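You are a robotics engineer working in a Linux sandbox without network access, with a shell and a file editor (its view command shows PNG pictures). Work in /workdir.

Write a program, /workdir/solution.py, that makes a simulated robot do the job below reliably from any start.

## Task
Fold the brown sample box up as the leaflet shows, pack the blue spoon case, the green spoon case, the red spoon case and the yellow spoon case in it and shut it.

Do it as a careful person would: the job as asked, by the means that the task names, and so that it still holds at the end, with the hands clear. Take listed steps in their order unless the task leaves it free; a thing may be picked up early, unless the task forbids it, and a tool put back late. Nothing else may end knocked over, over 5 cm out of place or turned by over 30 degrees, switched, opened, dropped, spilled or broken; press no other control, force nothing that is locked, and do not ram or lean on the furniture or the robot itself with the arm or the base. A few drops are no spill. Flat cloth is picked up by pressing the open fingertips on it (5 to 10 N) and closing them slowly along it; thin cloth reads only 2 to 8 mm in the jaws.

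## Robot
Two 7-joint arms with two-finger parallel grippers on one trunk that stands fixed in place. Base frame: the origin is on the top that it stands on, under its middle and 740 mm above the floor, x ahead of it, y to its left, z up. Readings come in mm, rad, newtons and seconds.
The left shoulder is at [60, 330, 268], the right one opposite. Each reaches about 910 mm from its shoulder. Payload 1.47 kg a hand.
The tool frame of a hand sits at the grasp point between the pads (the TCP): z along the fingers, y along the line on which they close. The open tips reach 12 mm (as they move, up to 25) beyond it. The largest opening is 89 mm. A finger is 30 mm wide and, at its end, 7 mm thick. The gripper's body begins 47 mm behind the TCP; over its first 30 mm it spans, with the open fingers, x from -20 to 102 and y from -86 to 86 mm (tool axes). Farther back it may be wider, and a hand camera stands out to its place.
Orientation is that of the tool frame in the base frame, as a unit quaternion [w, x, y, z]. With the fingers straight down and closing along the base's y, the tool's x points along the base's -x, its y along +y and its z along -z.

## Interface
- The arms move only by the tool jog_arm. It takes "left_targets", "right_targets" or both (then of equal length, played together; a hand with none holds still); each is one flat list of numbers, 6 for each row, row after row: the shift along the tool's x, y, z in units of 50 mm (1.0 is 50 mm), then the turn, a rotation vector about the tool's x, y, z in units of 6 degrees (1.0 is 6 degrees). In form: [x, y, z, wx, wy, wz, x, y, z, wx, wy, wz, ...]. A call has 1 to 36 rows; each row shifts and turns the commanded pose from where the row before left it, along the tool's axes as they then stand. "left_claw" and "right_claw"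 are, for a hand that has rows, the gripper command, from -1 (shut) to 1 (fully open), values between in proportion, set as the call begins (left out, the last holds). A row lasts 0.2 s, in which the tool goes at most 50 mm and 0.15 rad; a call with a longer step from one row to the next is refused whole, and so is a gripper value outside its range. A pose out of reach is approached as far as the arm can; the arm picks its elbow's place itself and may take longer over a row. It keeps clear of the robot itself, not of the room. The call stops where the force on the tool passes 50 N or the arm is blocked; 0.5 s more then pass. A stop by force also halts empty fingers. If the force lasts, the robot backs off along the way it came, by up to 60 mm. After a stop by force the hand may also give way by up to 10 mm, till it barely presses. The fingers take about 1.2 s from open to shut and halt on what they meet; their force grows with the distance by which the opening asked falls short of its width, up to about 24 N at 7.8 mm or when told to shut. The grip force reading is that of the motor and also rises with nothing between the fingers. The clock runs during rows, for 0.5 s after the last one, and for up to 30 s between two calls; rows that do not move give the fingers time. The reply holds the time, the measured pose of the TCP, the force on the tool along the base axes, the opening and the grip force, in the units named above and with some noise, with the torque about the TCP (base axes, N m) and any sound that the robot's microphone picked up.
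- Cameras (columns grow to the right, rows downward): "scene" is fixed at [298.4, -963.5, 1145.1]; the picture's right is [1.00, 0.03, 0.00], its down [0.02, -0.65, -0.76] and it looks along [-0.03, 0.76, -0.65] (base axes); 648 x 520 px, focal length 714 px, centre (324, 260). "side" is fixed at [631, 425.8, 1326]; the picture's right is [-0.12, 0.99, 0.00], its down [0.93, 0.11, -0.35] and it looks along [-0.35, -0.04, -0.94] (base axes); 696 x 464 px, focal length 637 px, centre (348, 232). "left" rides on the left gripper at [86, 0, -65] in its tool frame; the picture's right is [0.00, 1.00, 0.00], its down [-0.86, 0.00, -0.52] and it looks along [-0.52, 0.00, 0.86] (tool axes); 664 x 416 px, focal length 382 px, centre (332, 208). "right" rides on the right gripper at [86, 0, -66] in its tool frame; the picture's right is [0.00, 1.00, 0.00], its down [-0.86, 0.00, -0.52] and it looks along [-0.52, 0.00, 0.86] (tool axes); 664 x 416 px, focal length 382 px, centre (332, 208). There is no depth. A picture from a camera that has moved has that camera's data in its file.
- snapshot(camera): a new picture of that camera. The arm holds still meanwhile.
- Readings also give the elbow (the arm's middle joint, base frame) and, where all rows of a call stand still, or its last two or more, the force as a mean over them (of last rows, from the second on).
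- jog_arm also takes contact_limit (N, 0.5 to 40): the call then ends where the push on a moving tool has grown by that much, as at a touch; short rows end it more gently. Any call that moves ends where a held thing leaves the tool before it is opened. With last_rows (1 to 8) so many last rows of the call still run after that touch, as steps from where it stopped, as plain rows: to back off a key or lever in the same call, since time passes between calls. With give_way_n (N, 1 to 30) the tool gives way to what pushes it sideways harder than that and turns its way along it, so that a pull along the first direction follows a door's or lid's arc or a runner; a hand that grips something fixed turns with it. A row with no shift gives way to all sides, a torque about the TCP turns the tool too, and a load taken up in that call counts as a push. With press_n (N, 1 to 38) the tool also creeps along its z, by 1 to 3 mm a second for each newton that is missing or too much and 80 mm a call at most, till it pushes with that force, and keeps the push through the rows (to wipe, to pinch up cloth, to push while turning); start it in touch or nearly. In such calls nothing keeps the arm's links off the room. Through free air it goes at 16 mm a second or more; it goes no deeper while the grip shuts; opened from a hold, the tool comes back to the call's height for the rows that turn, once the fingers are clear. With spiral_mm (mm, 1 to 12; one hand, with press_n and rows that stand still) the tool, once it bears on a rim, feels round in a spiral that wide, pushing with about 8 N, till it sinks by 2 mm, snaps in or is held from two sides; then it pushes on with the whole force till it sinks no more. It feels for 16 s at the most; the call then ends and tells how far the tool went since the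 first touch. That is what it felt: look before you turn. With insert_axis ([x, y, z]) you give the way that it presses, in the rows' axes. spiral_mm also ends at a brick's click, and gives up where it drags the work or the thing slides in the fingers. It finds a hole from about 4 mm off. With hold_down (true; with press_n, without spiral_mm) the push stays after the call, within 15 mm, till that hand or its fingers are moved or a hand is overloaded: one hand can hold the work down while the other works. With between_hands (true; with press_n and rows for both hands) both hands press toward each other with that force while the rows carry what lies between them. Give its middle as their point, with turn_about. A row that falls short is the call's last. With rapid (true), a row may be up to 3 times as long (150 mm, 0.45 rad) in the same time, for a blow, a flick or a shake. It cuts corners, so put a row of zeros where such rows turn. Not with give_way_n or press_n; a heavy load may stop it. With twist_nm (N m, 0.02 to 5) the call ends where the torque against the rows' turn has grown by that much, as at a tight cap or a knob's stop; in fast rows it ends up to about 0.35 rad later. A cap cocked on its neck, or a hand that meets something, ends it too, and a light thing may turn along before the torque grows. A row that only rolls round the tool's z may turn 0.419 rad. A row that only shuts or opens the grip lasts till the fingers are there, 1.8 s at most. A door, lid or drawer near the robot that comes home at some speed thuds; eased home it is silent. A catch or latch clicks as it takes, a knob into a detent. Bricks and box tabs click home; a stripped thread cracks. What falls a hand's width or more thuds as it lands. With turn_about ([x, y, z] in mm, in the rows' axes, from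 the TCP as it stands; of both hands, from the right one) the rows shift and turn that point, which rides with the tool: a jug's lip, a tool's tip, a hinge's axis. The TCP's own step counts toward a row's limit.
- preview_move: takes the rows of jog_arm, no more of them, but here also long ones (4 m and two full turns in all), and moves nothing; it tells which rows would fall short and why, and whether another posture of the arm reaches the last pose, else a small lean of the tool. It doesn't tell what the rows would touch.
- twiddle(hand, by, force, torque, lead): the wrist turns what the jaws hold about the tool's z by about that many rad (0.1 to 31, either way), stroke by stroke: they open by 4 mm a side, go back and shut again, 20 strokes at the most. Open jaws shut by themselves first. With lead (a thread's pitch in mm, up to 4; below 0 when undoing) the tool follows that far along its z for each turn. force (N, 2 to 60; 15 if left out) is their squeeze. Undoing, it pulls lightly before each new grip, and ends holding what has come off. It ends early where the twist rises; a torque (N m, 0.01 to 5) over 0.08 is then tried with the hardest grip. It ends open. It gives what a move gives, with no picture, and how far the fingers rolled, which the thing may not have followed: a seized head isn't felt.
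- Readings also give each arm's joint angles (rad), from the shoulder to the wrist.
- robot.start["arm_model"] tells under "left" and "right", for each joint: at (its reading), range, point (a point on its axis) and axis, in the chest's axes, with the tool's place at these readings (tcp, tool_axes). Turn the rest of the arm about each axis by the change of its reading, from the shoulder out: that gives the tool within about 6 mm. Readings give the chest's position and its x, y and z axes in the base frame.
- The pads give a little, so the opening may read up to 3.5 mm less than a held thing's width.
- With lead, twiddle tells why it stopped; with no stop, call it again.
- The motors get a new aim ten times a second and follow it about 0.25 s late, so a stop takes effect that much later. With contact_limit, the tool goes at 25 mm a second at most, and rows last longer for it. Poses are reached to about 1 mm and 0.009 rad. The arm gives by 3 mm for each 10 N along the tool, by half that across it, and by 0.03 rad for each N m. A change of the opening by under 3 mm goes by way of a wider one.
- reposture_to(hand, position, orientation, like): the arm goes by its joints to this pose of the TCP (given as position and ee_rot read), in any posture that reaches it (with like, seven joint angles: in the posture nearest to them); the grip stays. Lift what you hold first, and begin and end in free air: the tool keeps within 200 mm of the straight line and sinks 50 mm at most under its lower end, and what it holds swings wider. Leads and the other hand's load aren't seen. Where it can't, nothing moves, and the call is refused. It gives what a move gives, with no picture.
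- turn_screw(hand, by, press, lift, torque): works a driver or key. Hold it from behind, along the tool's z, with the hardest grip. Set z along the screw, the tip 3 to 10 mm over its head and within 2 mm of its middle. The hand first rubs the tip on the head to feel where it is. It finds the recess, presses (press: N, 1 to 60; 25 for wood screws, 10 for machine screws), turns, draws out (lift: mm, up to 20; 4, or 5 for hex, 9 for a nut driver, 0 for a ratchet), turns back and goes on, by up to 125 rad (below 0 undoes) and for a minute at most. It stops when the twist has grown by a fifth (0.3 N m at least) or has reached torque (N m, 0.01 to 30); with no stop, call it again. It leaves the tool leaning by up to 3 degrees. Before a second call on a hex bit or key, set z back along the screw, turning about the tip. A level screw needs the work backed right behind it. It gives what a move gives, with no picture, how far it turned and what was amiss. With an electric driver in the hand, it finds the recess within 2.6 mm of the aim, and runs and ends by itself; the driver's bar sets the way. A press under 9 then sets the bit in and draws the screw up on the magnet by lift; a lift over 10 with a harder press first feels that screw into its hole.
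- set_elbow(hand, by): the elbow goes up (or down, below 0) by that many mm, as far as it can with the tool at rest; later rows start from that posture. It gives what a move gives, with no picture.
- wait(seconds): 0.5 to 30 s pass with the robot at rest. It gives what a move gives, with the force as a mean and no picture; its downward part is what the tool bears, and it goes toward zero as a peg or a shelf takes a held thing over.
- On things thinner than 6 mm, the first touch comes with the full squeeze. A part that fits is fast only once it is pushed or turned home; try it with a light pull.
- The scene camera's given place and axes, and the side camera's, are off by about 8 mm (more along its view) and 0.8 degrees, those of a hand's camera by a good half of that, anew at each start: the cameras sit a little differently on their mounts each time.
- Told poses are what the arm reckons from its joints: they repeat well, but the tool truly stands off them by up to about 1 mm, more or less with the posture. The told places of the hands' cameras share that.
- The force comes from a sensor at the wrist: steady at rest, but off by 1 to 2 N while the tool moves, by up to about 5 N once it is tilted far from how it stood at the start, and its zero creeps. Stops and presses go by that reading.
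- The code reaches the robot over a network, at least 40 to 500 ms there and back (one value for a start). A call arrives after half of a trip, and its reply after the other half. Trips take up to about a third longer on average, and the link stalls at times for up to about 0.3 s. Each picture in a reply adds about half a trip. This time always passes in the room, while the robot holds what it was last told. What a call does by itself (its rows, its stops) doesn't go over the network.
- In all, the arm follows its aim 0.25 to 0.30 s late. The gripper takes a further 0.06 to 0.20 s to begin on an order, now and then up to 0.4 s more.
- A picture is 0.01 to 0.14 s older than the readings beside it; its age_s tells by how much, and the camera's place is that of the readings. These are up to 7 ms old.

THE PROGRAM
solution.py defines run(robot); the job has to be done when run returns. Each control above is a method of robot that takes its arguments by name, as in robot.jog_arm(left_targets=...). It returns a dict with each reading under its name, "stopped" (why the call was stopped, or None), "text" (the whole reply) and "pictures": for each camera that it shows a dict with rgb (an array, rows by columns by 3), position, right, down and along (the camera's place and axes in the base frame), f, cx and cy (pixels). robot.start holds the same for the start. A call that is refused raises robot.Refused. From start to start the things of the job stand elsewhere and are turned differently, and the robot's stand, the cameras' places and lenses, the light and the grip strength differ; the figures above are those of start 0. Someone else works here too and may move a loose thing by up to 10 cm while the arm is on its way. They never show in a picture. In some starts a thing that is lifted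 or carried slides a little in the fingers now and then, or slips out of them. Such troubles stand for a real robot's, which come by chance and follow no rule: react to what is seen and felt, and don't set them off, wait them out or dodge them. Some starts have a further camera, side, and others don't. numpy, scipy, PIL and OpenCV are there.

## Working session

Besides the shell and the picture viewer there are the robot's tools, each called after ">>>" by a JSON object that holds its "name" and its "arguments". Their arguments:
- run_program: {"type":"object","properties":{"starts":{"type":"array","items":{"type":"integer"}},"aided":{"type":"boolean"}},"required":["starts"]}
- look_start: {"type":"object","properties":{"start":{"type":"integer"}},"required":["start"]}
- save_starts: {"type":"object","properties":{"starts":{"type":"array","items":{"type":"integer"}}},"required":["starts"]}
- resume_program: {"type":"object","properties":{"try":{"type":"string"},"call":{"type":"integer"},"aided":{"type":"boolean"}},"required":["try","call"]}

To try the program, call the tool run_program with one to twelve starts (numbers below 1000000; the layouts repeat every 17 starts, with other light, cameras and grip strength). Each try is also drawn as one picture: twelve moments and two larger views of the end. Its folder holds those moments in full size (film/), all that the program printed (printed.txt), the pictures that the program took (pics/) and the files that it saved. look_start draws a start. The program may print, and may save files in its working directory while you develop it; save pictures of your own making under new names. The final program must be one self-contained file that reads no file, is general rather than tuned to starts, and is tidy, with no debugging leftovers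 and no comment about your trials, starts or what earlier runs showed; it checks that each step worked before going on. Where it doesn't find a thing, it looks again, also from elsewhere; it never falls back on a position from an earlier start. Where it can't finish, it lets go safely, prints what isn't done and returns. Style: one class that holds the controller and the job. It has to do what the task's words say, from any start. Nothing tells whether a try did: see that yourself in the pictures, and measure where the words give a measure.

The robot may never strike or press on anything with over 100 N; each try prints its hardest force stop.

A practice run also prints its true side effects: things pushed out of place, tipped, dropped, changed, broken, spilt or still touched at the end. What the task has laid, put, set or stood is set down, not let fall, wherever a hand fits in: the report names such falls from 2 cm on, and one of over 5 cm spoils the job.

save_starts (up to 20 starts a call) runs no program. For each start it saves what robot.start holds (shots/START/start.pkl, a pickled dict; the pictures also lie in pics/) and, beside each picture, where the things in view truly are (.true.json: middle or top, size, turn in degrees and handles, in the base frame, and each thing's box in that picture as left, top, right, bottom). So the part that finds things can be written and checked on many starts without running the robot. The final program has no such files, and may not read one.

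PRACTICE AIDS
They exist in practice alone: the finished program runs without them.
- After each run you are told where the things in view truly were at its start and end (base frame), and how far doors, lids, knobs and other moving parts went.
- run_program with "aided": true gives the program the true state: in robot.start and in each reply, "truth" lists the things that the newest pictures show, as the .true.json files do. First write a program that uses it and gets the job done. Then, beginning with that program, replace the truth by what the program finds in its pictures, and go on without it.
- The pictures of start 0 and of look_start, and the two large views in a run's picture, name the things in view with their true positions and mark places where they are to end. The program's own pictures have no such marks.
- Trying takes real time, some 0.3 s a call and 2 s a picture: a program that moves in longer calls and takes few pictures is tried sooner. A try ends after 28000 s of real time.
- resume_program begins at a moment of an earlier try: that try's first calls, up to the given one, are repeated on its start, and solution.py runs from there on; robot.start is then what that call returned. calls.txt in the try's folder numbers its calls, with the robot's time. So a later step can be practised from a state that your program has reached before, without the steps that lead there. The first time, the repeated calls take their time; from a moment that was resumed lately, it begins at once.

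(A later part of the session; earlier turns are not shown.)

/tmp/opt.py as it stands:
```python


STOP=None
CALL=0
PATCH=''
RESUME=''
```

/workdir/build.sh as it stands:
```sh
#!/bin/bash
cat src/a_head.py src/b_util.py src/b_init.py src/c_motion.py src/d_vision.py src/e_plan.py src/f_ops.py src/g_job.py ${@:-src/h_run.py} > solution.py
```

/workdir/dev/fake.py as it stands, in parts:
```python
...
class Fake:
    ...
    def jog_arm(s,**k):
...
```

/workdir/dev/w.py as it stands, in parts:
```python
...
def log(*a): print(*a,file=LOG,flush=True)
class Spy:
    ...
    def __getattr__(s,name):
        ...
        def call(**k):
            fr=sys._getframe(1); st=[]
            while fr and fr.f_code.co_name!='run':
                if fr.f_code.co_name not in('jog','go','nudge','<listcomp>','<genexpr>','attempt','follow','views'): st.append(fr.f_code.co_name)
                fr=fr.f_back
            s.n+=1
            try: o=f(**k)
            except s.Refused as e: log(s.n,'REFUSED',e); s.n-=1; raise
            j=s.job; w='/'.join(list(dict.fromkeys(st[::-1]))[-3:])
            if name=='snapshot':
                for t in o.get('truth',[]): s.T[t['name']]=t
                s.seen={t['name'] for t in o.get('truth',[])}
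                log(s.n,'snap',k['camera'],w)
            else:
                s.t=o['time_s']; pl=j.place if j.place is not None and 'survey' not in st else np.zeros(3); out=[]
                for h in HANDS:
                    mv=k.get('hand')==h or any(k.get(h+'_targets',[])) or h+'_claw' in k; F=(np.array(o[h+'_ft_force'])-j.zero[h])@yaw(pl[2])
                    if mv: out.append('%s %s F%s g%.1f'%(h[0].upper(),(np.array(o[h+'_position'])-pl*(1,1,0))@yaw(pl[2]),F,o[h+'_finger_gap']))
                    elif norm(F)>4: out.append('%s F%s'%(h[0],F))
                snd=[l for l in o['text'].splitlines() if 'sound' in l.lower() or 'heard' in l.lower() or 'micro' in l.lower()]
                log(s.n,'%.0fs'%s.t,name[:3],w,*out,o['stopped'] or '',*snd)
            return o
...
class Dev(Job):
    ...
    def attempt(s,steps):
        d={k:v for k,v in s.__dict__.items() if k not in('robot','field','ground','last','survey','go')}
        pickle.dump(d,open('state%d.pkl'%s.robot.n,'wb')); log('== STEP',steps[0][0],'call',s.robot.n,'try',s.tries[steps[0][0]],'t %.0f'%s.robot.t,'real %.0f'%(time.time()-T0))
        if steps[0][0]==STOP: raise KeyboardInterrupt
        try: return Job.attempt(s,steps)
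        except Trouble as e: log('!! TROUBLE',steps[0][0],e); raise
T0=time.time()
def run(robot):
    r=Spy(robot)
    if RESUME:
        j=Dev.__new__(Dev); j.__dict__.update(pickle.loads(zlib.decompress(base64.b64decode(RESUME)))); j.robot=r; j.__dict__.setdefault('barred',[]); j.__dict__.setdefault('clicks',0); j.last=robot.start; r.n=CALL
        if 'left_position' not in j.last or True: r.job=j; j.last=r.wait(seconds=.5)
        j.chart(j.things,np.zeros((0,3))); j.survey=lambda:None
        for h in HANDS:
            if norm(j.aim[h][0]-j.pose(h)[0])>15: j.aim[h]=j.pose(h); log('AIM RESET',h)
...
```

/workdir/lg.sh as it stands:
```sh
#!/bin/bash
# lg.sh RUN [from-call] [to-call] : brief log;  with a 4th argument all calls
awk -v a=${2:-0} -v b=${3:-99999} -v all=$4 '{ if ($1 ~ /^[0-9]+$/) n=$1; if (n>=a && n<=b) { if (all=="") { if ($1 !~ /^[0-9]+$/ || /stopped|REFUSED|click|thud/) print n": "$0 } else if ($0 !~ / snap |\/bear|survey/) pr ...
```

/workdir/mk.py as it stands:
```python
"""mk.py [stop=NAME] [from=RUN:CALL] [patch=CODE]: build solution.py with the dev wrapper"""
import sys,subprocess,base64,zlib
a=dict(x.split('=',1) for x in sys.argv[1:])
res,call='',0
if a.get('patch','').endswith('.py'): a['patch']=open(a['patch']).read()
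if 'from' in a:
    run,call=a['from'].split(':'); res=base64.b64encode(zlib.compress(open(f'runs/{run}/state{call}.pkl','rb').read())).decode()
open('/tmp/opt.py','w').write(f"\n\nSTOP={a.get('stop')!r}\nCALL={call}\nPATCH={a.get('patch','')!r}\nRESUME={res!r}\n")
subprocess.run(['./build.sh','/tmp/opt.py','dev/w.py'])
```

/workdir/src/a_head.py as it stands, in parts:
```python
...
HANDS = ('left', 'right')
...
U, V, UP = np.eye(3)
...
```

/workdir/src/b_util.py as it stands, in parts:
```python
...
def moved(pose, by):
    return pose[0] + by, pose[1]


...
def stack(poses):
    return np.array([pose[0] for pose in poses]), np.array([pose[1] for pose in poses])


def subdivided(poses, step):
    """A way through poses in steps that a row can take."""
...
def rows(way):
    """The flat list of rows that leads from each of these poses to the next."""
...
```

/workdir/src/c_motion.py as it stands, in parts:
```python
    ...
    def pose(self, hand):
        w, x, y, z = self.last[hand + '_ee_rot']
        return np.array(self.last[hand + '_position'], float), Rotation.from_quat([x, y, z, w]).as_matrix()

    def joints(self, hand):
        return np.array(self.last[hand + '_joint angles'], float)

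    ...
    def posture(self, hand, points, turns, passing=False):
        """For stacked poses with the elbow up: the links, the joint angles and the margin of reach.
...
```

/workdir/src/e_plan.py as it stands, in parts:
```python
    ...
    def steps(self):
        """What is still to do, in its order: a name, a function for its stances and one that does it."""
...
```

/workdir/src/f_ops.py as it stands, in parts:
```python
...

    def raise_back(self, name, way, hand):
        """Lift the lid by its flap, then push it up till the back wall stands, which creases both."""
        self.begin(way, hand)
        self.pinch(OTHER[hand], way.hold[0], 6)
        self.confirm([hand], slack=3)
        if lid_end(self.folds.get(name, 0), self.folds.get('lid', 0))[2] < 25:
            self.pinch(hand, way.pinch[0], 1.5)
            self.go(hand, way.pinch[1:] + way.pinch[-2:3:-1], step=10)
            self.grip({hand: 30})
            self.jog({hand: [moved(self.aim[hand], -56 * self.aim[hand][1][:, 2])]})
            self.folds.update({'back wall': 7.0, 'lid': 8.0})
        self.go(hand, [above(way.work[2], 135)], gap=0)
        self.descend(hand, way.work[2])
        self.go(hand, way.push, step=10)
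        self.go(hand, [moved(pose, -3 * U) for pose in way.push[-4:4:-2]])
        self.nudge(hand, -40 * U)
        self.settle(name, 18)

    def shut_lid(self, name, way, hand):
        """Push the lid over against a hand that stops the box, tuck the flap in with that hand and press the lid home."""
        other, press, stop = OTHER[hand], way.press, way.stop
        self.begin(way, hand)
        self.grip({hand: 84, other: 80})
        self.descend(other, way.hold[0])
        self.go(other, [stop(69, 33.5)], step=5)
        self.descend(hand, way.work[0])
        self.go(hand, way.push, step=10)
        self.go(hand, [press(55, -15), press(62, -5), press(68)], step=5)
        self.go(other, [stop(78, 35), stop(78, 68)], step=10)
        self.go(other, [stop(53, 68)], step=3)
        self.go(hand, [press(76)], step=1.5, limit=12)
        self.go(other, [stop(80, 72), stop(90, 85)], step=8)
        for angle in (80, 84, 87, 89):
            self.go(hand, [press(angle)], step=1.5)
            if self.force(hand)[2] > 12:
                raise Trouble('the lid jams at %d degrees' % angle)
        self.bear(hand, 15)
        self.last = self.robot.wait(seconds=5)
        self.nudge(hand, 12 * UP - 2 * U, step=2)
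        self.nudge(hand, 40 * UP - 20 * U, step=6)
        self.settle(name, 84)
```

```bash
cd /workdir; for r in $(ls runs | tail -4); do echo "#### $r"; ./lg.sh $r | grep -E "STEP|TROUBLE|END|NOWAY|Error" | sed 's/== STEP//; s/ call [0-9]*//' | cut -c1-110 | head -50; done
```

```text
#### 059_start0
19: NOWAY there is no free way for the arms
60: NOWAY the right arm was refused its way: it found no way there; nothing moved
65:  left side try 0 t 72 real 141
105:  right side try 0 t 148 real 264
134:  left front ear try 0 t 192 real 341
152:  left back ear try 0 t 218 real 384
170:  right front ear try 0 t 251 real 433
189:  right back ear try 0 t 279 real 478
228:  front wall try 0 t 353 real 694
290:  left wing try 0 t 452 real 845
324:  right wing try 0 t 511 real 927
375:  flap try 0 t 605 real 1077
407:  blue try 0 t 661 real 1164
409: NOWAY the left arm was refused its way: it found no way there; nothing moved
422:  green try 0 t 686 real 1198
436:  red try 0 t 708 real 1231
450:  yellow try 0 t 732 real 1265
464:  back wall try 0 t 755 real 1296
472: !! TROUBLE back wall stopped in row 17 (left hand): the force on the tool changed by as much as was asked
477:  back wall try 1 t 772 real 1318
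506:  lid try 0 t 827 real 1423
541: !! TROUBLE lid the box is not where it was
554: NOWAY the right arm was refused its way: it found no way there; nothing moved
568: END t 951 real 1603
#### 059_start13
70: NOWAY the left arm was refused its way: it found no way there; nothing moved
75:  left side try 0 t 98 real 180
97: !! TROUBLE left side stopped in row 5 (left hand): the force on the tool passed its limit at 50 N (the rea
101:  left side try 1 t 149 real 253
139:  right side try 0 t 212 real 354
183:  left front ear try 0 t 283 real 466
203:  left back ear try 0 t 314 real 516
225:  right front ear try 0 t 356 real 678
243:  right back ear try 0 t 382 real 724
252: !! TROUBLE right back ear the right hand stayed 12 mm short of its aim
263:  right back ear try 1 t 414 real 772
300:  front wall try 0 t 489 real 864
359: !! TROUBLE front wall the left hand stayed 15 mm short of its aim
365:  front wall try 1 t 599 real 1030
369: !! TROUBLE front wall the left hand stayed 6 mm short of its aim
373:  front wall try 2 t 608 real 1044
391: !! TROUBLE front wall the left hand stayed 15 mm short of its aim
397:  front wall try 3 t 647 real 1109
401: !! TROUBLE front wall the left hand stayed 7 mm short of its aim
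405:  front wall try 4 t 656 real 1124
453: !! TROUBLE front wall the left hand stayed 16 mm short of its aim
457:  front wall try 5 t 748 real 1263
494:  left wing try 0 t 800 real 1340
508: !! TROUBLE left wing the left hand stayed 7 mm short of its aim
513:  left wing try 1 t 835 real 1392
515: !! TROUBLE left wing the left hand stayed 34 mm short of its aim
518:  left wing try 2 t 839 real 1398
519: !! TROUBLE left wing the left hand stayed 34 mm short of its aim
522:  left wing try 3 t 842 real 1402
523: !! TROUBLE left wing the left hand stayed 34 mm short of its aim
526:  left wing try 4 t 844 real 1407
527: !! TROUBLE left wing the left hand stayed 34 mm short of its aim
530:  left wing try 5 t 850 real 1419
531: !! TROUBLE left wing the left hand stayed 34 mm short of its aim
534:  left wing try 6 t 852 real 1423
535: !! TROUBLE left wing the left hand stayed 34 mm short of its aim
538:  left wing try 7 t 854 real 1428
539: !! TROUBLE left wing the left hand stayed 34 mm short of its aim
540: END t 857 real 1430
#### 059_start2
52: NOWAY the left arm was refused its way: it found no way there; nothing moved
76:  right side try 0 t 96 real 181
110: !! TROUBLE right side the left hand stayed 15 mm short of its aim
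113:  right side try 1 t 161 real 279
115: !! TROUBLE right side the left hand stayed 8 mm short of its aim
119:  right side try 2 t 166 real 288
132: !! TROUBLE right side the left hand stayed 15 mm short of its aim
135:  flap try 0 t 190 real 322
136: !! TROUBLE flap the left hand stayed 8 mm short of its aim
140:  flap try 1 t 194 real 331
170:  left side try 0 t 249 real 418
215:  right side try 3 t 326 real 543
227: !! TROUBLE right side the left hand stayed 14 mm short of its aim
230:  right side try 4 t 348 real 667
280:  left front ear try 0 t 433 real 795
302:  left back ear try 0 t 466 real 839
325:  right front ear try 0 t 508 real 893
343:  right back ear try 0 t 537 real 934
343: !! TROUBLE right back ear there is no place for the box where the right back ear can be reached
345:  right back ear try 1 t 537 real 942
345: !! TROUBLE right back ear there is no place for the box where the right back ear can be reached
347:  right back ear try 2 t 537 real 950
347: !! TROUBLE right back ear there is no place for the box where the right back ear can be reached
349:  right back ear try 3 t 537 real 957
349: !! TROUBLE right back ear there is no place for the box where the right back ear can be reached
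351:  right back ear try 4 t 537 real 966
351: !! TROUBLE right back ear there is no place for the box where the right back ear can be reached
353:  right back ear try 5 t 537 real 973
353: !! TROUBLE right back ear there is no place for the box where the right back ear can be reached
355:  right back ear try 6 t 537 real 982
355: !! TROUBLE right back ear there is no place for the box where the right back ear can be reached
357:  right back ear try 7 t 537 real 991
357: !! TROUBLE right back ear there is no place for the box where the right back ear can be reached
357: END t 537 real 995
#### 059_start8
34: NOWAY there is no free way for the arms
73:  flap try 0 t 104 real 176
109:  left side try 0 t 170 real 287
109: !! TROUBLE left side there is no place for the box where the left side can be reached
111:  left side try 1 t 170 real 296
111: !! TROUBLE left side there is no place for the box where the left side can be reached
113:  left side try 2 t 170 real 304
113: !! TROUBLE left side there is no place for the box where the left side can be reached
115:  left side try 3 t 170 real 312
115: !! TROUBLE left side there is no place for the box where the left side can be reached
117:  left side try 4 t 170 real 319
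117: !! TROUBLE left side there is no place for the box where the left side can be reached
119:  left side try 5 t 170 real 327
119: !! TROUBLE left side there is no place for the box where the left side can be reached
121:  left side try 6 t 170 real 336
121: !! TROUBLE left side there is no place for the box where the left side can be reached
123:  left side try 7 t 170 real 346
123: !! TROUBLE left side there is no place for the box where the left side can be reached
123: END t 170 real 349
```

```bash
cd /workdir; ./lg.sh 059_start0 464 545 1 | sed 's/raise_back/rb/; s/shut_lid/sl/; s/LS=.*IW=90//; s/LFE=90//; s/RFE=90//' | cut -c1-150
```

```text
 CASE yellow [357.4 81.1 177.] 0.44 true ([354.0, 82.0, 13.0], 0.0, 0)
== STEP back wall call 464 try 0 t 755 real 1296
465 758s jog rb/begin/grip L [-28.5 -41.4 124.] F[0.5 0.6 -0.3] g0.0 R [-218.8 -31.6 125.5] F[0.1 0.6 0.1] g0.0 
466 759s jog rb/begin/travel R [-238. 0.2 124.8] F[-0.2 0.1 -0.2] g0.0 
467 761s rep rb/begin/travel L [63.1 -0.3 124.9] F[0. -0.3 0.] g0.0 
 FIT 0.99 [313.2 110.5 89.6]  LW=100 RW=97 FL=96
 TRU ERR [0.6 -2.2 -0.4] tilt 0 LS=89 LBE=82  LW=95 FW=89 WT=88 RS=89 RBE=86 FL=98 RW=96  IW=91
470 764s jog rb/pinch/grip L [63.7 -0.6 124.9] F[0.3 0.1 -0.1] g24.1 
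471 764s jog rb/pinch/descend L [63.6 0.4 124.7] F[0.6 0. 0.1] g24.1 
472 769s jog rb/pinch/descend L [63.9 -0. 46.4] F[-0.6 0.3 0.] g24.1 stopped in row 17 (left hand): the force on the tool changed by as much as was as
!! TROUBLE back wall stopped in row 17 (left hand): the force on the tool changed by as much as was asked; the commanded pose now lies on the row's li
473 770s jog withdraw/grip L [63.9 -0. 46.4] F[-0.7 0.4 0.] g39.9 
474 771s jog withdraw/let_go L [63.8 0.4 56.8] F[-0.1 0.2 -0.4] g39.9 
475 772s jog withdraw/let_go/rise L [63.8 0.5 125.5] F[-0.7 -0. -0.3] g39.9 
 FIT 0.91 [313.3 110.6 89.5]  LW=100 RW=97 FL=96
 TRU ERR [0.6 -2.3 -0.5] tilt 0 LS=89 LBE=82  LW=95 FW=89 WT=88 RS=89 RBE=86 FL=98 RW=96  IW=91
== STEP back wall call 477 try 1 t 772 real 1318
478 775s jog rb/begin/grip L [63.6 0.5 125.2] F[-0.5 0.2 -0.3] g0.0 R [-237.5 0.1 124.8] F[-0.3 0.4 0.1] g0.0 
479 776s jog rb/begin/travel R [-237.5 0.1 124.8] F[-0.3 0.3 0.2] g0.0 
480 777s jog rb/begin/travel L [63.6 0.5 125.2] F[-0.4 0.2 -0.2] g0.0 
 FIT 0.99 [313.2 110.5 89.6]  LW=100 RW=97 FL=96
 TRU ERR [0.6 -2.2 -0.4] tilt 0 LS=89 LBE=82  LW=95 FW=89 WT=88 RS=89 RBE=86 FL=98 RW=96  IW=91
483 779s jog rb/pinch/grip L [63.8 -0.6 125.1] F[-0.4 -0. -0.4] g24.1 
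484 780s jog rb/pinch/descend L [63.8 -0.6 125.1] F[-0.7 0.3 0.] g24.1 
485 784s jog rb/pinch/descend L [63.2 0.3 41.7] F[0. -0.2 0.3] g24.1 
486 786s jog rb/pinch/grip L [63.2 0.4 41.7] F[0. -0.4 0.] g9.6 
 FIT 1.00 [313.7 109.8 89.2]  LW=100 RW=98 FL=96
 TRU ERR [-0.2 -2.7 -0.8] tilt 0 LS=89 LBE=82  LW=95 FW=90 WT=88 RS=89 RBE=86 FL=98 RW=96  IW=92
488 788s jog rb/pinch/grip R [-236.7 -0.7 124.8] F[-0.1 0.7 0.1] g24.1 
489 789s jog rb/pinch/descend R [-237.9 0.3 124.6] F[-0. 0.3 0.4] g24.1 
490 793s jog rb/pinch/descend R [-237.2 -0.1 40.6] F[-0.2 -0. -0.3] g24.1 
491 795s jog rb/pinch/grip R [-237.6 0.4 40.1] F[-1.6 0.4 -0.2] g3.3 
492 801s jog rb R [-215.9 -0.5 97.8] F[-0.5 0.6 -0.5] g3.3 
493 803s jog rb/grip R [-217. -0. 97.1] F[-0.3 0.3 -0.1] g30.0 
494 804s jog rb R [-203.8 0.3 152.7] F[0.5 0.2 0.7] g30.0 
495 806s jog rb R [-272.1 -0.2 135.6] F[-0.5 0.6 0.3] g0.0 
496 807s jog rb/descend 
497 812s jog rb/descend R [-272.7 0.2 31.2] F[0.2 -0.2 0.1] g0.0 
498 820s jog rb R [-71.6 -0.1 160.9] F[-0.5 -0.1 -0.1] g0.0 
499 820s jog rb R [-64.7 0.3 160.9] F[-1.2 -0.3 -0.4] g0.0 
500 822s jog rb R [-207.1 0.2 102.9] F[-0.2 -0.1 -0.2] g0.0 
501 823s jog rb R [-247. 0.8 102.5] F[0. -0.1 -0.5] g0.0 
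502 825s jog settle/let_go/grip L [64.4 1. 41.7] F[0.2 -0.4 0.3] g23.8 
503 826s jog rb/settle/let_go L [64.5 1.4 52.] F[0.1 0.1 -0.2] g23.8 R [-251.8 -0.3 111.5] F[0.1 0. -0.3] g0.0 
504 827s jog settle/let_go/rise L [64.2 1.4 126.1] F[0.1 -0.1 -0.3] g23.8 R [-251.8 0.4 125.6] F[0.3 -0.3 -0.3] g0.0 
 FIT 0.72 [313.3 111.2 89.4]  LW=90 RW=90 FL=90 BW=20 LID=26
 TRU ERR [0.2 -1.3 -0.6] tilt 0 LS=89 LBE=82  LW=95 FW=89 LID=1 WT=88 RS=89 RBE=86 FL=87 RW=96  IW=91
== STEP lid call 506 try 0 t 827 real 1423
507 829s jog sl/begin/grip L [62.7 0.6 125.9] F[0.2 0. 0.] g0.0 R [-253.3 0.7 125.5] F[0.2 -0.3 -0.2] g0.0 
508 831s rep sl/begin/travel R [-276.5 0.2 124.5] F[-0. 0.1 -0.3] g0.0 
509 832s rep sl/begin/travel L [100.9 0.4 125.2] F[0.5 -0.5 0.1] g0.0 
 FIT 0.62 [313.8 114. 90.5]  LW=90 RW=90 FL=90 BW=25 LID=26
 TRU ERR [3. -1.8 0.5] tilt 0 LS=89 LBE=82  LW=95 FW=89 LID=1 WT=88 RS=89 RBE=86 FL=87 RW=96  IW=91
512 836s jog sl/grip L [97.8 -0.9 125.] F[0.4 -0.6 0.5] g80.5 R [-279.3 5.6 124.5] F[-0. -0.1 -0.4] g84.5 
513 837s jog sl/descend L [100.7 0.1 125.1] F[0.1 -0.6 0.1] g80.5 
514 841s jog sl/descend L [101.1 0.1 42.4] F[0.2 -0.1 0.8] g80.5 
515 842s jog sl L [88.3 0.2 43.2] F[0.2 -0.1 0.3] g80.5 
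516 843s jog sl/descend R [-275.5 0.2 124.7] F[0.1 -0.2 -0.3] g84.5 
517 847s jog sl/descend R [-275.9 0.1 42.8] F[0.1 0.3 0.2] g84.5 
518 854s jog sl R [-72.2 -0.1 94.9] F[-1.8 -0.5 1.2] g84.8 
519 857s jog sl R [-39.3 0.1 70.8] F[-1.5 0.4 1.1] g84.8 
520 859s jog sl L [97.4 0.1 76.9] F[0.3 -0.2 0.] g80.5 
521 861s jog sl L [72.6 -0.3 77.1] F[1.1 -0.1 -0.2] g80.5 
522 863s jog sl R [-38.6 -0.3 61.5] F[-1. 1.4 3.6] g85.1 
523 865s jog sl L [110.4 0.5 94.3] F[0.3 -0.2 0.2] g80.5 
524 867s jog sl R [-39.3 0.6 54.8] F[0.5 0.2 1.4] g84.8 
525 868s jog sl R [-39.3 0.6 50.] F[0. 0.2 1.4] g84.8 
526 869s jog sl R [-38.8 0.6 45.8] F[-0.2 0.7 1.2] g84.8 
527 870s jog sl R [-38.7 0.6 43.4] F[-0.1 0.2 1.2] g84.8 
535 885s wai sl r F[-2.1 2.2 13.4] 
536 888s jog sl R [-40.6 -0. 39.4] F[0.6 0.2 1.2] g84.5 
537 890s jog sl R [-61.3 0.2 79.1] F[-0.2 -0.2 0.5] g84.2 
538 891s jog sl/settle/let_go L [113.5 -0.1 104.1] F[0.5 -0. 0.2] g80.5 R [-66.6 0. 88.4] F[-0.2 0.1 0.] g84.2 
539 892s jog settle/let_go/rise L [113.4 0.3 125.3] F[0.1 -0.1 0.1] g80.5 R [-67. 0. 125.3] F[-0.2 -0.2 -0.2] g84.2 
 FIT 0.24 [315. 104. 90.4]  LW=90 RW=90 FL=90 BW=91 LID=64
 TRU ERR [-14. -1.9 0.4] tilt 0 LS=89 LBE=88 BW=66  LW=94 FW=89 LID=59 WT=88 RS=89 RBE=88 FL=98 RW=96  IW=91
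!! TROUBLE lid the box is not where it was
 FIT 0.42 [314.7 104.3 90.2]  LW=90 RW=90 FL=90 BW=83 LID=50
 TRU ERR [-13.7 -1.7 0.2] tilt 0 LS=89 LBE=88 BW=66  LW=94 FW=89 LID=59 WT=88 RS=89 RBE=88 FL=98 RW=96  IW=91
 FIT 0.25 [305.7 111. 83.9]  LW=90 RW=90 FL=90 BW=90 LID=55
 TRU ERR [-7.7 6.5 -6.1] tilt 0 LS=89 LBE=88 BW=66  LW=94 FW=89 LID=59 WT=88 RS=89 RBE=88 FL=98 RW=96  IW=91
```

View /workdir/runs/059_start0/film.png

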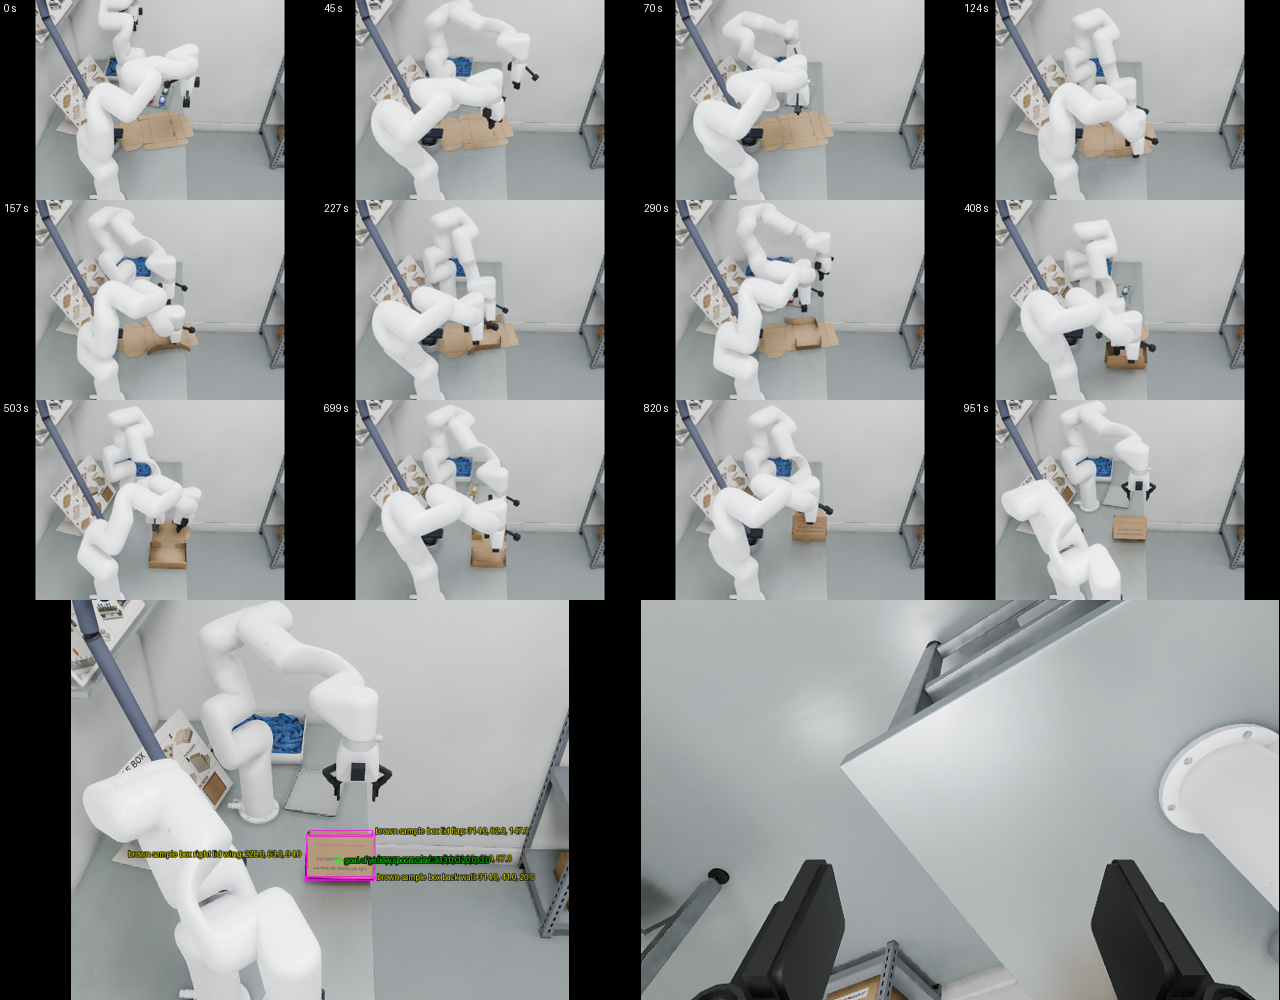

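```bash
cd /workdir; grep -l "free" runs/*/printed.txt | tail -5; f=$(grep -l "^free\| free" runs/*/printed.txt | tail -1); echo $f; cut -c1-220 $f | tail -32; sed -n '/^5[2-3][0-9] /p' runs/059_start0/log.txt | sed -n 8,18p | cut -c1-140
```

```text
runs/033_start10/printed.txt
runs/037_start10/printed.txt
runs/038_start10/printed.txt
runs/043_start10/printed.txt
runs/047_start8/printed.txt
runs/047_start8/printed.txt
Trying the flap again: the flap stands at only 13 degrees.
Trying the left side again: there is no free way for the arms.
Trying the left side again: there is no free way for the arms.
Trying the left side again: there is no free way for the arms.
Trying the left side again: there is no free way for the arms.
Trying the left side again: there is no free way for the arms.
Trying the left side again: there is no free way for the arms.
Trying the left side again: there is no free way for the arms.
Not done: left side, right side, left front ear, left back ear, right front ear, right back ear, front wall, left wing, right wing, blue, green, red, yellow, back wall, lid (there is no free way for the arms).
527 870s jog shut_lid R [-38.7   0.6  43.4] F[-0.1  0.2  1.2] g84.8 
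528 872s jog shut_lid/bear R [-38.6   0.5  40.3] F[-0.4  0.8  1.2] g84.8 
529 873s jog shut_lid/bear R [-38.3   0.5  38.4] F[0.6 1.  2.6] g85.1 
530 875s jog shut_lid/bear R [-38.1   0.4  35.3] F[0.5 1.2 5.7] g85.5 
531 876s jog shut_lid/bear R [-38.5   0.4  34.4] F[-2.3  2.3  9.1] g86.8 
532 877s jog shut_lid/bear R [-38.3   0.3  33.9] F[-2.7  2.6 10.9] g87.1 
533 878s jog shut_lid/bear R [-38.2   0.4  33.5] F[-1.3  2.5 11.1] g87.1 
534 879s jog shut_lid/bear R [-37.7   0.1  33.5] F[-2.   2.  12.9] g87.1 
535 885s wai shut_lid r F[-2.1  2.2 13.4] 
536 888s jog shut_lid R [-40.6  -0.   39.4] F[0.6 0.2 1.2] g84.5 
537 890s jog shut_lid R [-61.3   0.2  79.1] F[-0.2 -0.2  0.5] g84.2 
```

```bash
cd /workdir; cut -c1-240 runs/043_start10/printed.txt | tail -42; echo; cut -c1-240 runs/042_start10/printed.txt | tail -12
```

```text
(285, -20, 90) m [  32.   -2. -149.] q0 [0.8 0.8 2.3] end [ 0.2 -0.1  0.6  2.8  1.5  0.4  2.6] elbow 100 err 1.1
(285, -20, 90) m [  32.   28. -149.] q0 [ 0.8  0.8 -0.9] end [ 0.3 -0.1  0.6  2.8  1.5  0.4 -0.6] elbow 99 err 1.0
(280, 150, 90) m [  47.   57. -119.] q0 [ 1.3  0.4 -0.6] end [ 0.9  0.3  0.3  2.4  1.4  0.1 -0.2] elbow 53 err 0.8
(260, 0, 110) m [69. 27. 37.] q0 [0.7 0.8 2.2] end [ 0.4 -0.   0.4  2.7  1.2  0.5  2.5] elbow 28 err 0.8
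(260, 0, 110) m [128. 101.  92.] q0 [ 0.7  0.8 -0.9] end [ 0.4 -0.   0.4  2.7  1.2  0.5 -0.6] elbow 28 err 1.3
(260, 150, 115) m [48.  9. 14.] q0 [0.9 0.7 2.4] end [0.6 0.3 0.5 2.3 0.9 0.4 2.9] elbow 38 err 0.9
(260, 150, 115) [136. 133.  86.] [0.6 0.3 0.5 2.3 0.9 0.4 2.9] there is no free way for the arms

right 0.22 [ 538.5 -100.   246.6] [1. 0. 0.] 9.9
right 0.18 [350.  161.5 246.6] [-0. -1.  0.] 16.8
right 0.16 [ 433.3 -180.8  246.6] [0.9 0.5 0. ] 24.4
right 0.14 [ 469.2 -683.3  246.6] [ 0.5 -0.9  0. ] 30.0
left 0.1 [116.7 519.2 246.6] [-0.9  0.5  0. ] 34.8
left 0.05 [ 16.7 530.8 246.6] [-0.9 -0.5  0. ] 40.1
right 0.03 [ 419.2 -366.7  246.6] [0.5 0.9 0. ] 46.4
0.8933867747950353 [230.   5.  20.] 0.36577181208053694 [234.2   1.5  21.9]
right 0.69 [ 350. -100.  270.] [ 0.9 -0.5  0. ] 55.0
right 0.55 [300. 100. 270.] [0. 1. 0.] 58.1
```

```bash
cd /workdir; for r in 037_start10 038_start10; do echo "## $r"; cut -c1-200 runs/$r/printed.txt | tail -26; done
```

```text
## 037_start10
r [-40.4   0.3  49.2] err [-0.2  0.3  0.2] F [0.8 0.2 2.4] gap 84.4 H-1 
  T down [270.0, -10.0, 2.0] -163.0 tilt 0 LID=82 BW=90 WT=81 FL=96 LBE=90 RBE=90 FW=90 IW=98 LW=87 RW=87
     BW 90 LID 82 end [55.3 64.5]
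r [-40.3   0.3  45.5] err [-0.1  0.3  0.2] F [0.7 0.3 2.8] gap 84.4 H-0 
  T down [270.0, -11.0, 2.0] -163.0 tilt 0 BW=90 LID=85 WT=81 LBE=90 RBE=90 FL=94 FW=90 IW=98 LW=87 RW=87
     BW 91 LID 85 end [56.7 56.6]
r [-39.7  -0.3  42.6] err [ 0.4 -0.3 -0.3] F [0.3 0.6 2.4] gap 84.4 H-0 
  T down [270.0, -11.0, 2.0] -163.0 tilt 0 BW=90 LID=87 WT=81 LBE=90 RBE=90 FL=93 FW=90 IW=98 LW=88 RW=88
     BW 91 LID 87 end [56.7 52.5]
r [-39.7  -0.3  42.3] err [ 0.4 -0.3  0.7] F [0.1 0.4 2. ] gap 84.4 H-0 
  T down [270.0, -11.0, 2.0] -163.0 tilt 0 BW=90 LID=88 WT=81 LBE=90 RBE=90 FL=92 FW=90 IW=98 LW=88 RW=88
     BW 91 LID 88 end [56.4 52. ]
r [-39.6  -0.3  40.2] err [ 0.5 -0.3 -0.2] F [0.7 0.4 2.2] gap 84.4 H-0 
  T down [270.0, -11.0, 2.0] -163.0 tilt 0 BW=90 LID=89 WT=81 LBE=90 RBE=90 FW=90 FL=91 IW=98 LW=88 RW=88
     BW 91 LID 89 end [56.7 48.4]
r [-40.1  -0.1  39.6] err [ 0.1 -0.1  0.4] F [ 1.  -1.   2.5] gap 84.8 H-0 
  T down [270.0, -11.0, 2.0] -163.0 tilt 0 BW=90 LID=90 WT=81 LBE=90 RBE=90 FW=90 IW=98 FL=90 LW=88 RW=88
     BW 91 LID 90 end [56.7 46.5]
r [-41.8   0.   48.4] err [ 0.4  0.  -0.8] F [ 0.1 -0.1  0.8] gap 84.0 H-0 
  T up [270.0, -11.0, 2.0] -163.0 tilt 0 BW=87 LID=87 WT=81 LBE=89 RBE=89 FL=91 FW=90 IW=98 LW=88 RW=88
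     BW 87 LID 87 end [52.9 61.8]
r [-61.8   0.3  99. ] err [ 0.4  0.3 -0.2] F [-0.4  0.2  0.2] gap 84.0 H-0 
  T free [269.0, -10.0, 2.0] -163.0 tilt 0 LID=59 WT=81 BW=77 FW=90 IW=98 FL=88 LBE=88 RBE=88 LW=86 RW=86
     BW 77 LID 59 end [ 10.5 132.7]
  T free [269.0, -10.0, 2.0] -163.0 tilt 0 LID=59 WT=81 BW=77 FW=90 IW=98 FL=88 LBE=88 RBE=88 LW=86 RW=86
     BW 77 LID 59 end [ 10.5 132.7]
## 038_start10
r [-40.   -0.2  36. ] err [ 0.2 -0.1  0.6] F [-0.1  0.9  3.7] gap 84.4 H-0 
  T down [270.0, -11.0, 2.0] -163.0 tilt 0 BW=90 LID=93 WT=81 FW=90 IW=98 FL=88 LW=88 RW=88 LS=90 RS=90 LFE=90
     BW 91 LID 93 end [56.6 40.5]
[]
r [-40.1  -0.2  35.5] err [ 0.1 -0.   1.1] F [-1.2  1.8  6.9] gap 85.2 H-0 
  T down [270.0, -11.0, 2.0] -163.0 tilt 0 BW=90 LID=93 WT=81 FW=90 IW=98 FL=88 LW=88 RW=88 LS=90 RS=90 LFE=90
     BW 91 LID 93 end [56.6 40.5]
[]
r [-40.3  -0.3  35.3] err [-0.1 -0.2  1.9] F [0.1 0.5 7.2] gap 85.2 H-0 
  T down [270.0, -11.0, 2.0] -163.0 tilt 0 BW=90 LID=93 WT=81 FW=90 IW=98 FL=88 LW=88 RW=88 LS=90 RS=90 LFE=90
     BW 91 LID 93 end [56.6 40.5]
[]
r [-40.4  -0.3  34.9] err [-0.2 -0.2  2.5] F [-0.6  1.4  9.8] gap 86.0 H-0 
  T down [270.0, -11.0, 2.0] -163.0 tilt 0 BW=90 LID=93 WT=81 FW=90 IW=98 FL=88 LW=88 RW=88 LS=90 RS=90 LFE=90
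     BW 91 LID 93 end [56.5 40.5]
[]
r [-40.6  -0.2  34.3] err [-0.4 -0.1  2.9] F [-1.2  2.5 13. ] gap 86.8 H-0 
  T down [270.0, -11.0, 2.0] -163.0 tilt 0 BW=90 LID=93 WT=81 FW=90 IW=98 FL=87 LW=88 RW=88 LS=90 RS=90 LFE=90
     BW 91 LID 93 end [56.5 40.5]
[]
r [-43.2  -0.4  45.7] err [-1.  -0.2 -0.7] F [ 0.3 -0.2  0.4] gap 84.0 H-0 
  T up [270.0, -11.0, 2.0] -163.0 tilt 0 BW=87 LID=91 WT=81 FL=89 FW=90 IW=98 LW=88 RW=88 LS=90 RS=90 LFE=90
     BW 87 LID 91 end [53.7 52.8]
r [-53.2   0.6  65.3] err [-1.   0.7 -1.1] F [-0.1 -0.2  0.4] gap 84.0 H-0 
  T free [270.0, -11.0, 2.0] -163.0 tilt 0 BW=87 LID=91 WT=81 FL=89 FW=90 IW=98 LFE=90 RW=88 LW=88 RS=90 LS=90
     BW 87 LID 91 end [53.7 52.8]
```

```bash
cd /workdir; ./lg.sh 059_start13 75 98 1 | sed 's/LS=.*IW=90//' | cut -c1-165 | grep -v "TRU\|descend"; ./lg.sh 059_start13 243 254 1 | cut -c1-165 | grep -v "TRU\|FIT"; ./lg.sh 059_start13 352 370 1 | cut -c1-165 | grep -v "TRU"
```

```text
 FIT 0.90 [200.2 124.4 17.9] 
 CASE blue [218. 490. 93.] 0.76 true ([218.0, 490.0, 14.0], -87.0, 0)
 CASE green [217.1 392.6 87.] 0.73 true ([217.0, 392.0, 14.0], -92.0, 0)
 CASE red [294.3 489.5 87.] 0.78 true ([292.0, 490.0, 14.0], -94.0, 0)
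 CASE yellow [292.4 391.4 90.] 0.74 true ([291.0, 392.0, 14.0], -88.0, 0)
 MOVE right [0. 0. 27.3] [0. -1. 0.] [200.2 124.4 17.9] -> [250.2 99.4 17.9] 3 True 0s
== STEP left side call 75 try 0 t 98 real 180
 MOVE right [0. 0. 27.3] [0. -1. 0.] [200.2 124.4 17.9] -> [250.2 99.4 17.9] 3 True 0s
76 113s rep move_box/travel R [-0.8 0.2 125.3] F[-0.1 -0.2 -0.5] g0.0 
 FIT 0.99 [200.5 125.2 17.9] 
80 120s jog move_box/slide/press R [-0.2 0.6 28.] F[-0.2 0.3 0.1] g0.0 
85 126s jog move_box/slide R [37.8 -36.2 27.4] F[-4.5 0.8 11.6] g0.0 
86 127s jog move_box/let_go R [-0.7 0.3 31.6] F[0. 0. -0.1] g0.0 
87 129s jog move_box/let_go/rise R [-0.9 -0.4 124.7] F[-0.4 0.3 -0.3] g0.0 
 FIT 0.83 [237.4 106.5 16.] 
 MOVE left [0. 0. 27.3] [0. -1. 0.] [237.4 106.5 16.] -> [237.4 -343.5 16.] 19 True 0s
89 132s rep move_box/travel R [97.5 -272.7 250.1] F[-0. -0.1 -0.1] g0.0 
90 135s rep move_box/travel L [-0.7 0.3 124.6] F[0.1 -0.1 0.2] g0.0 
 FIT 0.98 [237.2 108.6 15.9] 
94 143s jog move_box/slide/press L [0.2 -0. 27.9] F[0.3 -0.1 -0.1] g0.0 
97 147s jog move_box/slide L [-27.6 -24.9 27.3] F[-0.1 0.2 0.9] g0.0 stopped in row 5 (left hand): the force on the tool passed its limit at 50 N (the readings are f
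!! TROUBLE left side stopped in row 5 (left hand): the force on the tool passed its limit at 50 N (the readings are from after the stop)
98 148s jog withdraw/let_go L [-27.4 -24.9 37.8] F[-0.1 0. -0.1] g0.0 
== STEP right back ear call 243 try 0 t 382 real 724
 MOVE right [0. 101.1 42.7] [1. 0. 0.] [248. -23.1 57.3] -> [248. 26.9 -92.7] 17 True 4s
244 390s rep move_box/travel L [440.1 126.6 170.1] F[-0.1 0.3 0.1] g0.0 
245 392s rep move_box/travel R [0. 101.5 125.3] F[1.1 0.6 0.3] g0.0 
247 394s jog slide/pinch/grip R [1.2 101.9 125.3] F[1.2 0.5 -0.1] g23.9 
248 395s jog slide/pinch/descend R [-0.3 101.1 125.3] F[1.1 0.6 0.1] g23.9 
249 399s jog slide/pinch/descend R [-0.2 101.3 42.8] F[0.2 0. -0.1] g23.9 
250 401s jog slide/pinch/grip R [-0.3 101.3 42.7] F[0.1 0.1 -0.2] g2.7 
251 402s jog move_box/slide R [-0.1 101.1 43.4] F[0.2 0.1 -0.2] g2.7 
252 404s jog move_box/slide R [76.2 154.9 43.3] F[0.4 -0.1 0.] g2.7 
!! TROUBLE right back ear the right hand stayed 12 mm short of its aim
253 405s jog withdraw/grip R [76. 154.7 43.3] F[0.2 -0.2 -0.1] g18.9 
254 406s jog withdraw/let_go R [76.2 154.5 45.5] F[0.3 -0.1 -0.1] g18.9 
352 575s jog roll_front/lift_front l F[-3.9 -0.2 20.] R [115. 30. 40.4] F[-2.6 -2.2 4.5] g3.6 
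353 579s jog roll_front/lift_front l F[-2.8 0.2 19.5] R [69.5 28.2 87.5] F[4.9 -8.4 5.3] g3.6 
354 580s jog roll_front/lift_front l F[-2.7 0.3 19.5] R [72.5 30.3 94.9] F[0.8 0.5 -0.2] g39.9 
355 582s jog roll_front/lift_front l F[-2.6 0.3 19.3] R [85.6 29.8 135.8] F[0.3 -0. -0.3] g39.9 
356 583s jog roll_front l F[-2.4 0.2 19.3] R [167.8 29.8 83.] F[0.3 -0.2 -0.3] g39.9 
357 589s jog roll_front l F[-2.3 0.2 19.1] R [59.4 30.9 87.8] F[0.3 -1.4 4.5] g40.3 
358 592s jog roll_front l F[-2.1 0.4 18.9] R [52.7 31.1 57.] F[-2.6 -2.9 7.2] g41.2 
!! TROUBLE front wall the left hand stayed 15 mm short of its aim
360 595s jog withdraw/grip l F[-2.3 0.3 20.5] R [52.2 31.4 59.] F[0.4 0.6 1.8] g58.0 
361 596s jog withdraw/let_go l F[-2.7 -0. 20.7] R [54.5 30. 64.7] F[0.9 -0.1 1.3] g57.5 
362 598s jog withdraw/let_go/rise l F[-2.5 0.3 20.4] R [54.1 30.3 122.7] F[-0.4 0.1 0.1] g57.5 
363 599s jog withdraw/let_go L [-31.4 -45.8 27.] F[2.4 0.9 7.] g0.0 
 FIT 0.76 [265.8 -251.5 -86.4] LS=74 LFE=80 LBE=90 RS=77 RFE=80 RBE=90 FW=48 WT=58 IW=40
== STEP front wall call 365 try 1 t 599 real 1030
366 602s jog roll_front/begin/grip L [-29.5 -48.5 27.] F[2.1 0.8 7.3] g0.0 R [58.2 25. 122.7] F[-0.1 -0.2 -0.1] g0.0 
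367 603s jog roll_front/begin/travel l F[2. 0.8 7.4] R [58.4 25.1 124.9] F[-0.1 0. -0.4] g0.0 
368 604s rep roll_front/begin/travel l F[1.7 0.8 7.7] R [180. 15. 125.3] F[0. 0. -0.6] g0.0 
369 606s jog roll_front/begin/travel L [-32.1 -48.5 119.1] F[-0.2 0.2 -0.1] g0.0 
!! TROUBLE front wall the left hand stayed 6 mm short of its aim
370 607s jog withdraw/let_go L [-34. -48.7 129.1] F[-0.1 0.3 0.3] g0.0 
```

```bash
cd /workdir; ./lg.sh 059_start13 494 520 1 | sed 's/LS=.*IW=90//' | cut -c1-165 | grep -v "TRU"; ./lg.sh 059_start2 76 116 1 | cut -c1-165 | grep -v "TRU\|descend\|catch_edge"
```

```text
 FIT 0.93 [165.6 -119.9 -46.] 
== STEP left wing call 494 try 0 t 800 real 1340
 MOVE left [63.5 0. 41.3] [0. -1. 0.] [165.6 -119.9 -46.] -> [140.6 -144.9 -126.] 9 True 3s
495 806s rep move_box/travel L [-9. 139.8 250.2] F[-0. 0.1 0.] g0.0 
496 807s jog move_box/travel R [-32.1 -50.6 189.8] F[-0.1 0.5 -0.3] g0.0 
497 809s rep move_box/travel R [62.1 12.3 190.2] F[0.1 -0.4 -0.1] g0.0 
498 811s rep move_box/travel R [271.3 128.6 249.9] F[0.1 -0.4 0.3] g0.0 
499 816s rep move_box/travel L [63.5 -0.2 124.9] F[0.1 0. -0.1] g0.0 
 FIT 1.00 [166.4 -117.4 -45.6] 
501 818s jog slide/pinch/grip L [64.6 -3.2 125.] F[0.1 0.1 0.1] g23.9 
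502 819s jog slide/pinch/descend L [63.9 0.6 125.] F[-0.4 -0. 0.1] g23.9 
503 823s jog slide/pinch/descend L [63.4 -0. 41.3] F[0.2 -0.1 -0.3] g23.9 
504 825s jog slide/pinch/grip L [63.4 -0. 41.3] F[0.5 -0.1 -0.2] g9.7 
505 826s jog move_box/slide L [63.5 -0.1 42.3] F[0.2 -0.2 -0.4] g9.7 
506 828s jog move_box/slide L [69.4 -21.2 42.3] F[0.1 0. -0.3] g9.7 
507 830s jog move_box/slide L [56.5 -51.6 42.3] F[0.2 0.3 -0.1] g9.7 
508 832s jog move_box/slide L [82.8 -34. 42.6] F[0.2 0.5 0.1] g9.7 
!! TROUBLE left wing the left hand stayed 7 mm short of its aim
509 833s jog withdraw/grip L [82.8 -34. 42.5] F[0.3 0.5 -0.3] g25.2 
510 834s jog withdraw/let_go L [82.6 -33.8 52.9] F[0.4 0.3 -0.3] g25.2 
511 835s jog withdraw/let_go/rise L [83.1 -33.5 90.5] F[0.3 0.3 -0.6] g25.2 
 FIT 0.66 [154.1 -148.6 -121.5] 
== STEP left wing call 513 try 1 t 835 real 1392
514 838s jog crease/begin/grip L [63.9 -12. 90.1] F[-0. 0.2 -0.2] g0.0 R [-86.7 290.3 249.8] F[0.6 0.1 0.2] g0.0 
515 838s jog crease/begin/travel L [63.8 -12. 91.1] F[-0.1 0.3 -0.4] g0.0 
!! TROUBLE left wing the left hand stayed 34 mm short of its aim
516 839s jog withdraw/let_go L [63.8 -12. 91.1] F[-0. 0.2 -0.2] g0.0 
 FIT 0.75 [143.7 -141.8 -121.6] 
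== STEP left wing call 518 try 2 t 839 real 1398
519 841s jog crease/begin/travel L [64.1 0.4 91.1] F[0. 0.4 -0.4] g0.0 
!! TROUBLE left wing the left hand stayed 34 mm short of its aim
520 842s jog withdraw/let_go L [64.1 0.4 91.1] F[0.1 0.2 -0.2] g0.0 
 FIT 0.92 [252. -396.5 245.] 
 CASE blue [480.7 -476.8 66.] 0.75 true ([480.0, -476.0, 14.0], -114.0, 0)
 CASE green [435.8 -563.9 60.] 0.70 true ([435.0, -563.0, 14.0], -119.0, 0)
 CASE red [546.5 -511.9 57.] 0.65 true ([546.0, -510.0, 14.0], -121.0, 0)
 CASE yellow [501.8 -604. 63.] 0.58 true ([501.0, -597.0, 14.0], -115.0, 0)
 MOVE right [-175. 0. 27.3] [0. -1. 0.] [252. -396.5 245.] -> [252. -321.5 245.] 4 True 0s
== STEP right side call 76 try 0 t 96 real 181
 MOVE right [-175. 0. 27.3] [0. -1. 0.] [252. -396.5 245.] -> [252. -321.5 245.] 4 True 0s
77 110s rep move_box/travel R [-175. -0.1 124.7] F[-0.1 0.2 -0.4] g0.0 
 FIT 0.99 [251.9 -395.7 245.2] 
81 118s jog move_box/slide/press R [-175. 0.2 27.9] F[0.2 -0. 0.1] g0.0 
84 122s jog move_box/slide R [-242.9 -30.4 27.4] F[4.8 1.9 11.7] g0.0 
85 123s jog move_box/let_go R [-175. -0.1 33.6] F[-0.1 0.2 0.] g0.0 
86 125s jog move_box/let_go/rise R [-174.3 -0.3 124.8] F[0. -0.1 0.2] g0.0 
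 FIT 0.82 [258.9 -343.9 246.5] 
 MOVE right [-175. 0. 27.3] [0. -1. 0.] [258.9 -343.9 246.5] -> [258.9 -318.9 246.5] 2 True 0s
88 126s jog move_box/travel R [-175. -0.6 124.6] F[0.1 -0.1 0.1] g0.0 
 FIT 0.99 [258.3 -344. 246.4] 
92 134s jog move_box/slide/press R [-175.3 0. 27.6] F[0.5 -0.4 2.] g0.0 
95 137s jog move_box/slide R [-197.7 -8. 27.4] F[4.6 1.7 11.] g0.0 
96 138s jog move_box/let_go R [-174.4 -0.2 33.5] F[0.3 0.3 -0.2] g0.0 
97 140s jog move_box/let_go/rise R [-174.9 -0.6 124.5] F[0.4 -0.2 0.3] g0.0 
 FIT 0.84 [261.1 -327.2 246.7] 
99 143s rep crease/begin/travel R [-31.5 152.4 124.3] F[0.1 0.3 0.] g0.0 
100 145s rep crease/begin/travel L [-32.2 -54.9 125.2] F[-0.4 -0.1 0.1] g0.0 
 FIT 1.00 [260.8 -327.7 246.7] 
105 153s jog crease/press L [-31.9 -53.5 27.4] F[-0.7 -0.1 0.8] g0.0 
!! TROUBLE right side the left hand stayed 15 mm short of its aim
111 161s jog withdraw/let_go L [-29.9 -52.8 26.6] F[1.1 2.8 6.8] g0.0 
 FIT 0.78 [260.2 -329.6 246.5] 
== STEP right side call 113 try 1 t 161 real 279
114 163s jog crease/begin/travel l F[0.7 2.8 6.7] R [-32.6 152.6 125.2] F[0.2 -0.2 0.3] g0.0 
115 164s jog crease/begin/travel L [-34. -56.1 117.9] F[0.2 0.4 -0.6] g0.0 
!! TROUBLE right side the left hand stayed 8 mm short of its aim
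116 165s jog withdraw/let_go L [-32.8 -58.3 127.8] F[0.5 0.6 -0.7] g0.0 
```

```bash
cd /workdir; cat > /tmp/e.py <<'EOF'
s=open('/workdir/dev/w.py').read()
s=s.replace("""        except Trouble as e: log('!! TROUBLE',steps[0][0],e); raise
""","""        except Trouble as e:
            log('!! TROUBLE',steps[0][0],e)
            if 'short' in str(e) or 'stopped' in str(e):
                log('   TEXT',' | '.join(l for l in s.last['text'].split('\\n') if not l.startswith(('left_','right_','chest','time'))))
                for h in HANDS: log('   ARM',h,s.pose(h)[0],'x',s.pose(h)[1][:,0],'q',(s.joints(h)*10).round()/10,'el',np.array(s.last[h+'_elbow']),'model el',s.posture(h,*stack([s.pose(h)]))[0][3][0])
            if ONCE: exec(ONCE,{**globals(),'j':s,'r':s.robot}); raise KeyboardInterrupt
            raise
""")
s=s.replace("            if name=='snapshot':\n","            if name=='preview_move': log(s.n,'PREVIEW',o['text']); return o\n            if name=='snapshot':\n")
open('/workdir/dev/w.py','w').write(s)
s=open('/workdir/mk.py').read()
s=s.replace("PATCH={a.get('patch','')!r}\\n","PATCH={a.get('patch','')!r}\\nONCE={a.get('once','')!r}\\n").replace("if 'from' in a:","if a.get('once','').endswith('.py'): a['once']=open(a['once']).read()\nif 'from' in a:")
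open('/workdir/mk.py','w').write(s)
EOF
python /tmp/e.py; cat > dev/o1.py <<'EOF'
for h in HANDS:
    if j.pose(h)[0][2]<100:
        p=j.pose(h)
        r.preview_move(**{h+'_targets':rows(subdivided([p,moved(p,40*UP)],20))})
        a=j.pose(h)[0]
        j.last=r.jog_arm(**{h+'_targets':rows(subdivided([p,moved(p,20*UP)],10))}); log(j.last['text'][:300], j.pose(h)[0]-a)
        j.last=r.jog_arm(**{h+'_targets':rows(subdivided([p,moved(p,-20*UP)],10))}); log(j.pose(h)[0]-a)
EOF
python mk.py from=059_start13:243 once=dev/o1.py; sed -n '/^9[5-7] /p' runs/059_start13/log.txt | cut -c1-150;  grep -n "" runs/059_start13/calls.txt | sed -n '242,245p'; grep -c REFUSED runs/059_start*/log.txt
```

```text
95 144s jog slide/press/bear L [ 0.2 -0.1 27.3] F[-0.6  2.   5.8] g0.0 
96 145s jog slide/press/bear L [ 0.3 -0.2 27.2] F[-1.2  3.1  9.1] g0.0 
97 147s jog move_box/slide L [-27.6 -24.9  27.3] F[-0.1  0.2  0.9] g0.0 stopped in row 5 (left hand): the force on the tool passed its limit at 50 N (
242:242 382.5 s snapshot
243:243 382.7 s snapshot
244:244 389.9 s reposture_to
245:245 391.9 s reposture_to
runs/059_start0/log.txt:3
runs/059_start13/log.txt:1
runs/059_start2/log.txt:1
runs/059_start8/log.txt:0
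```

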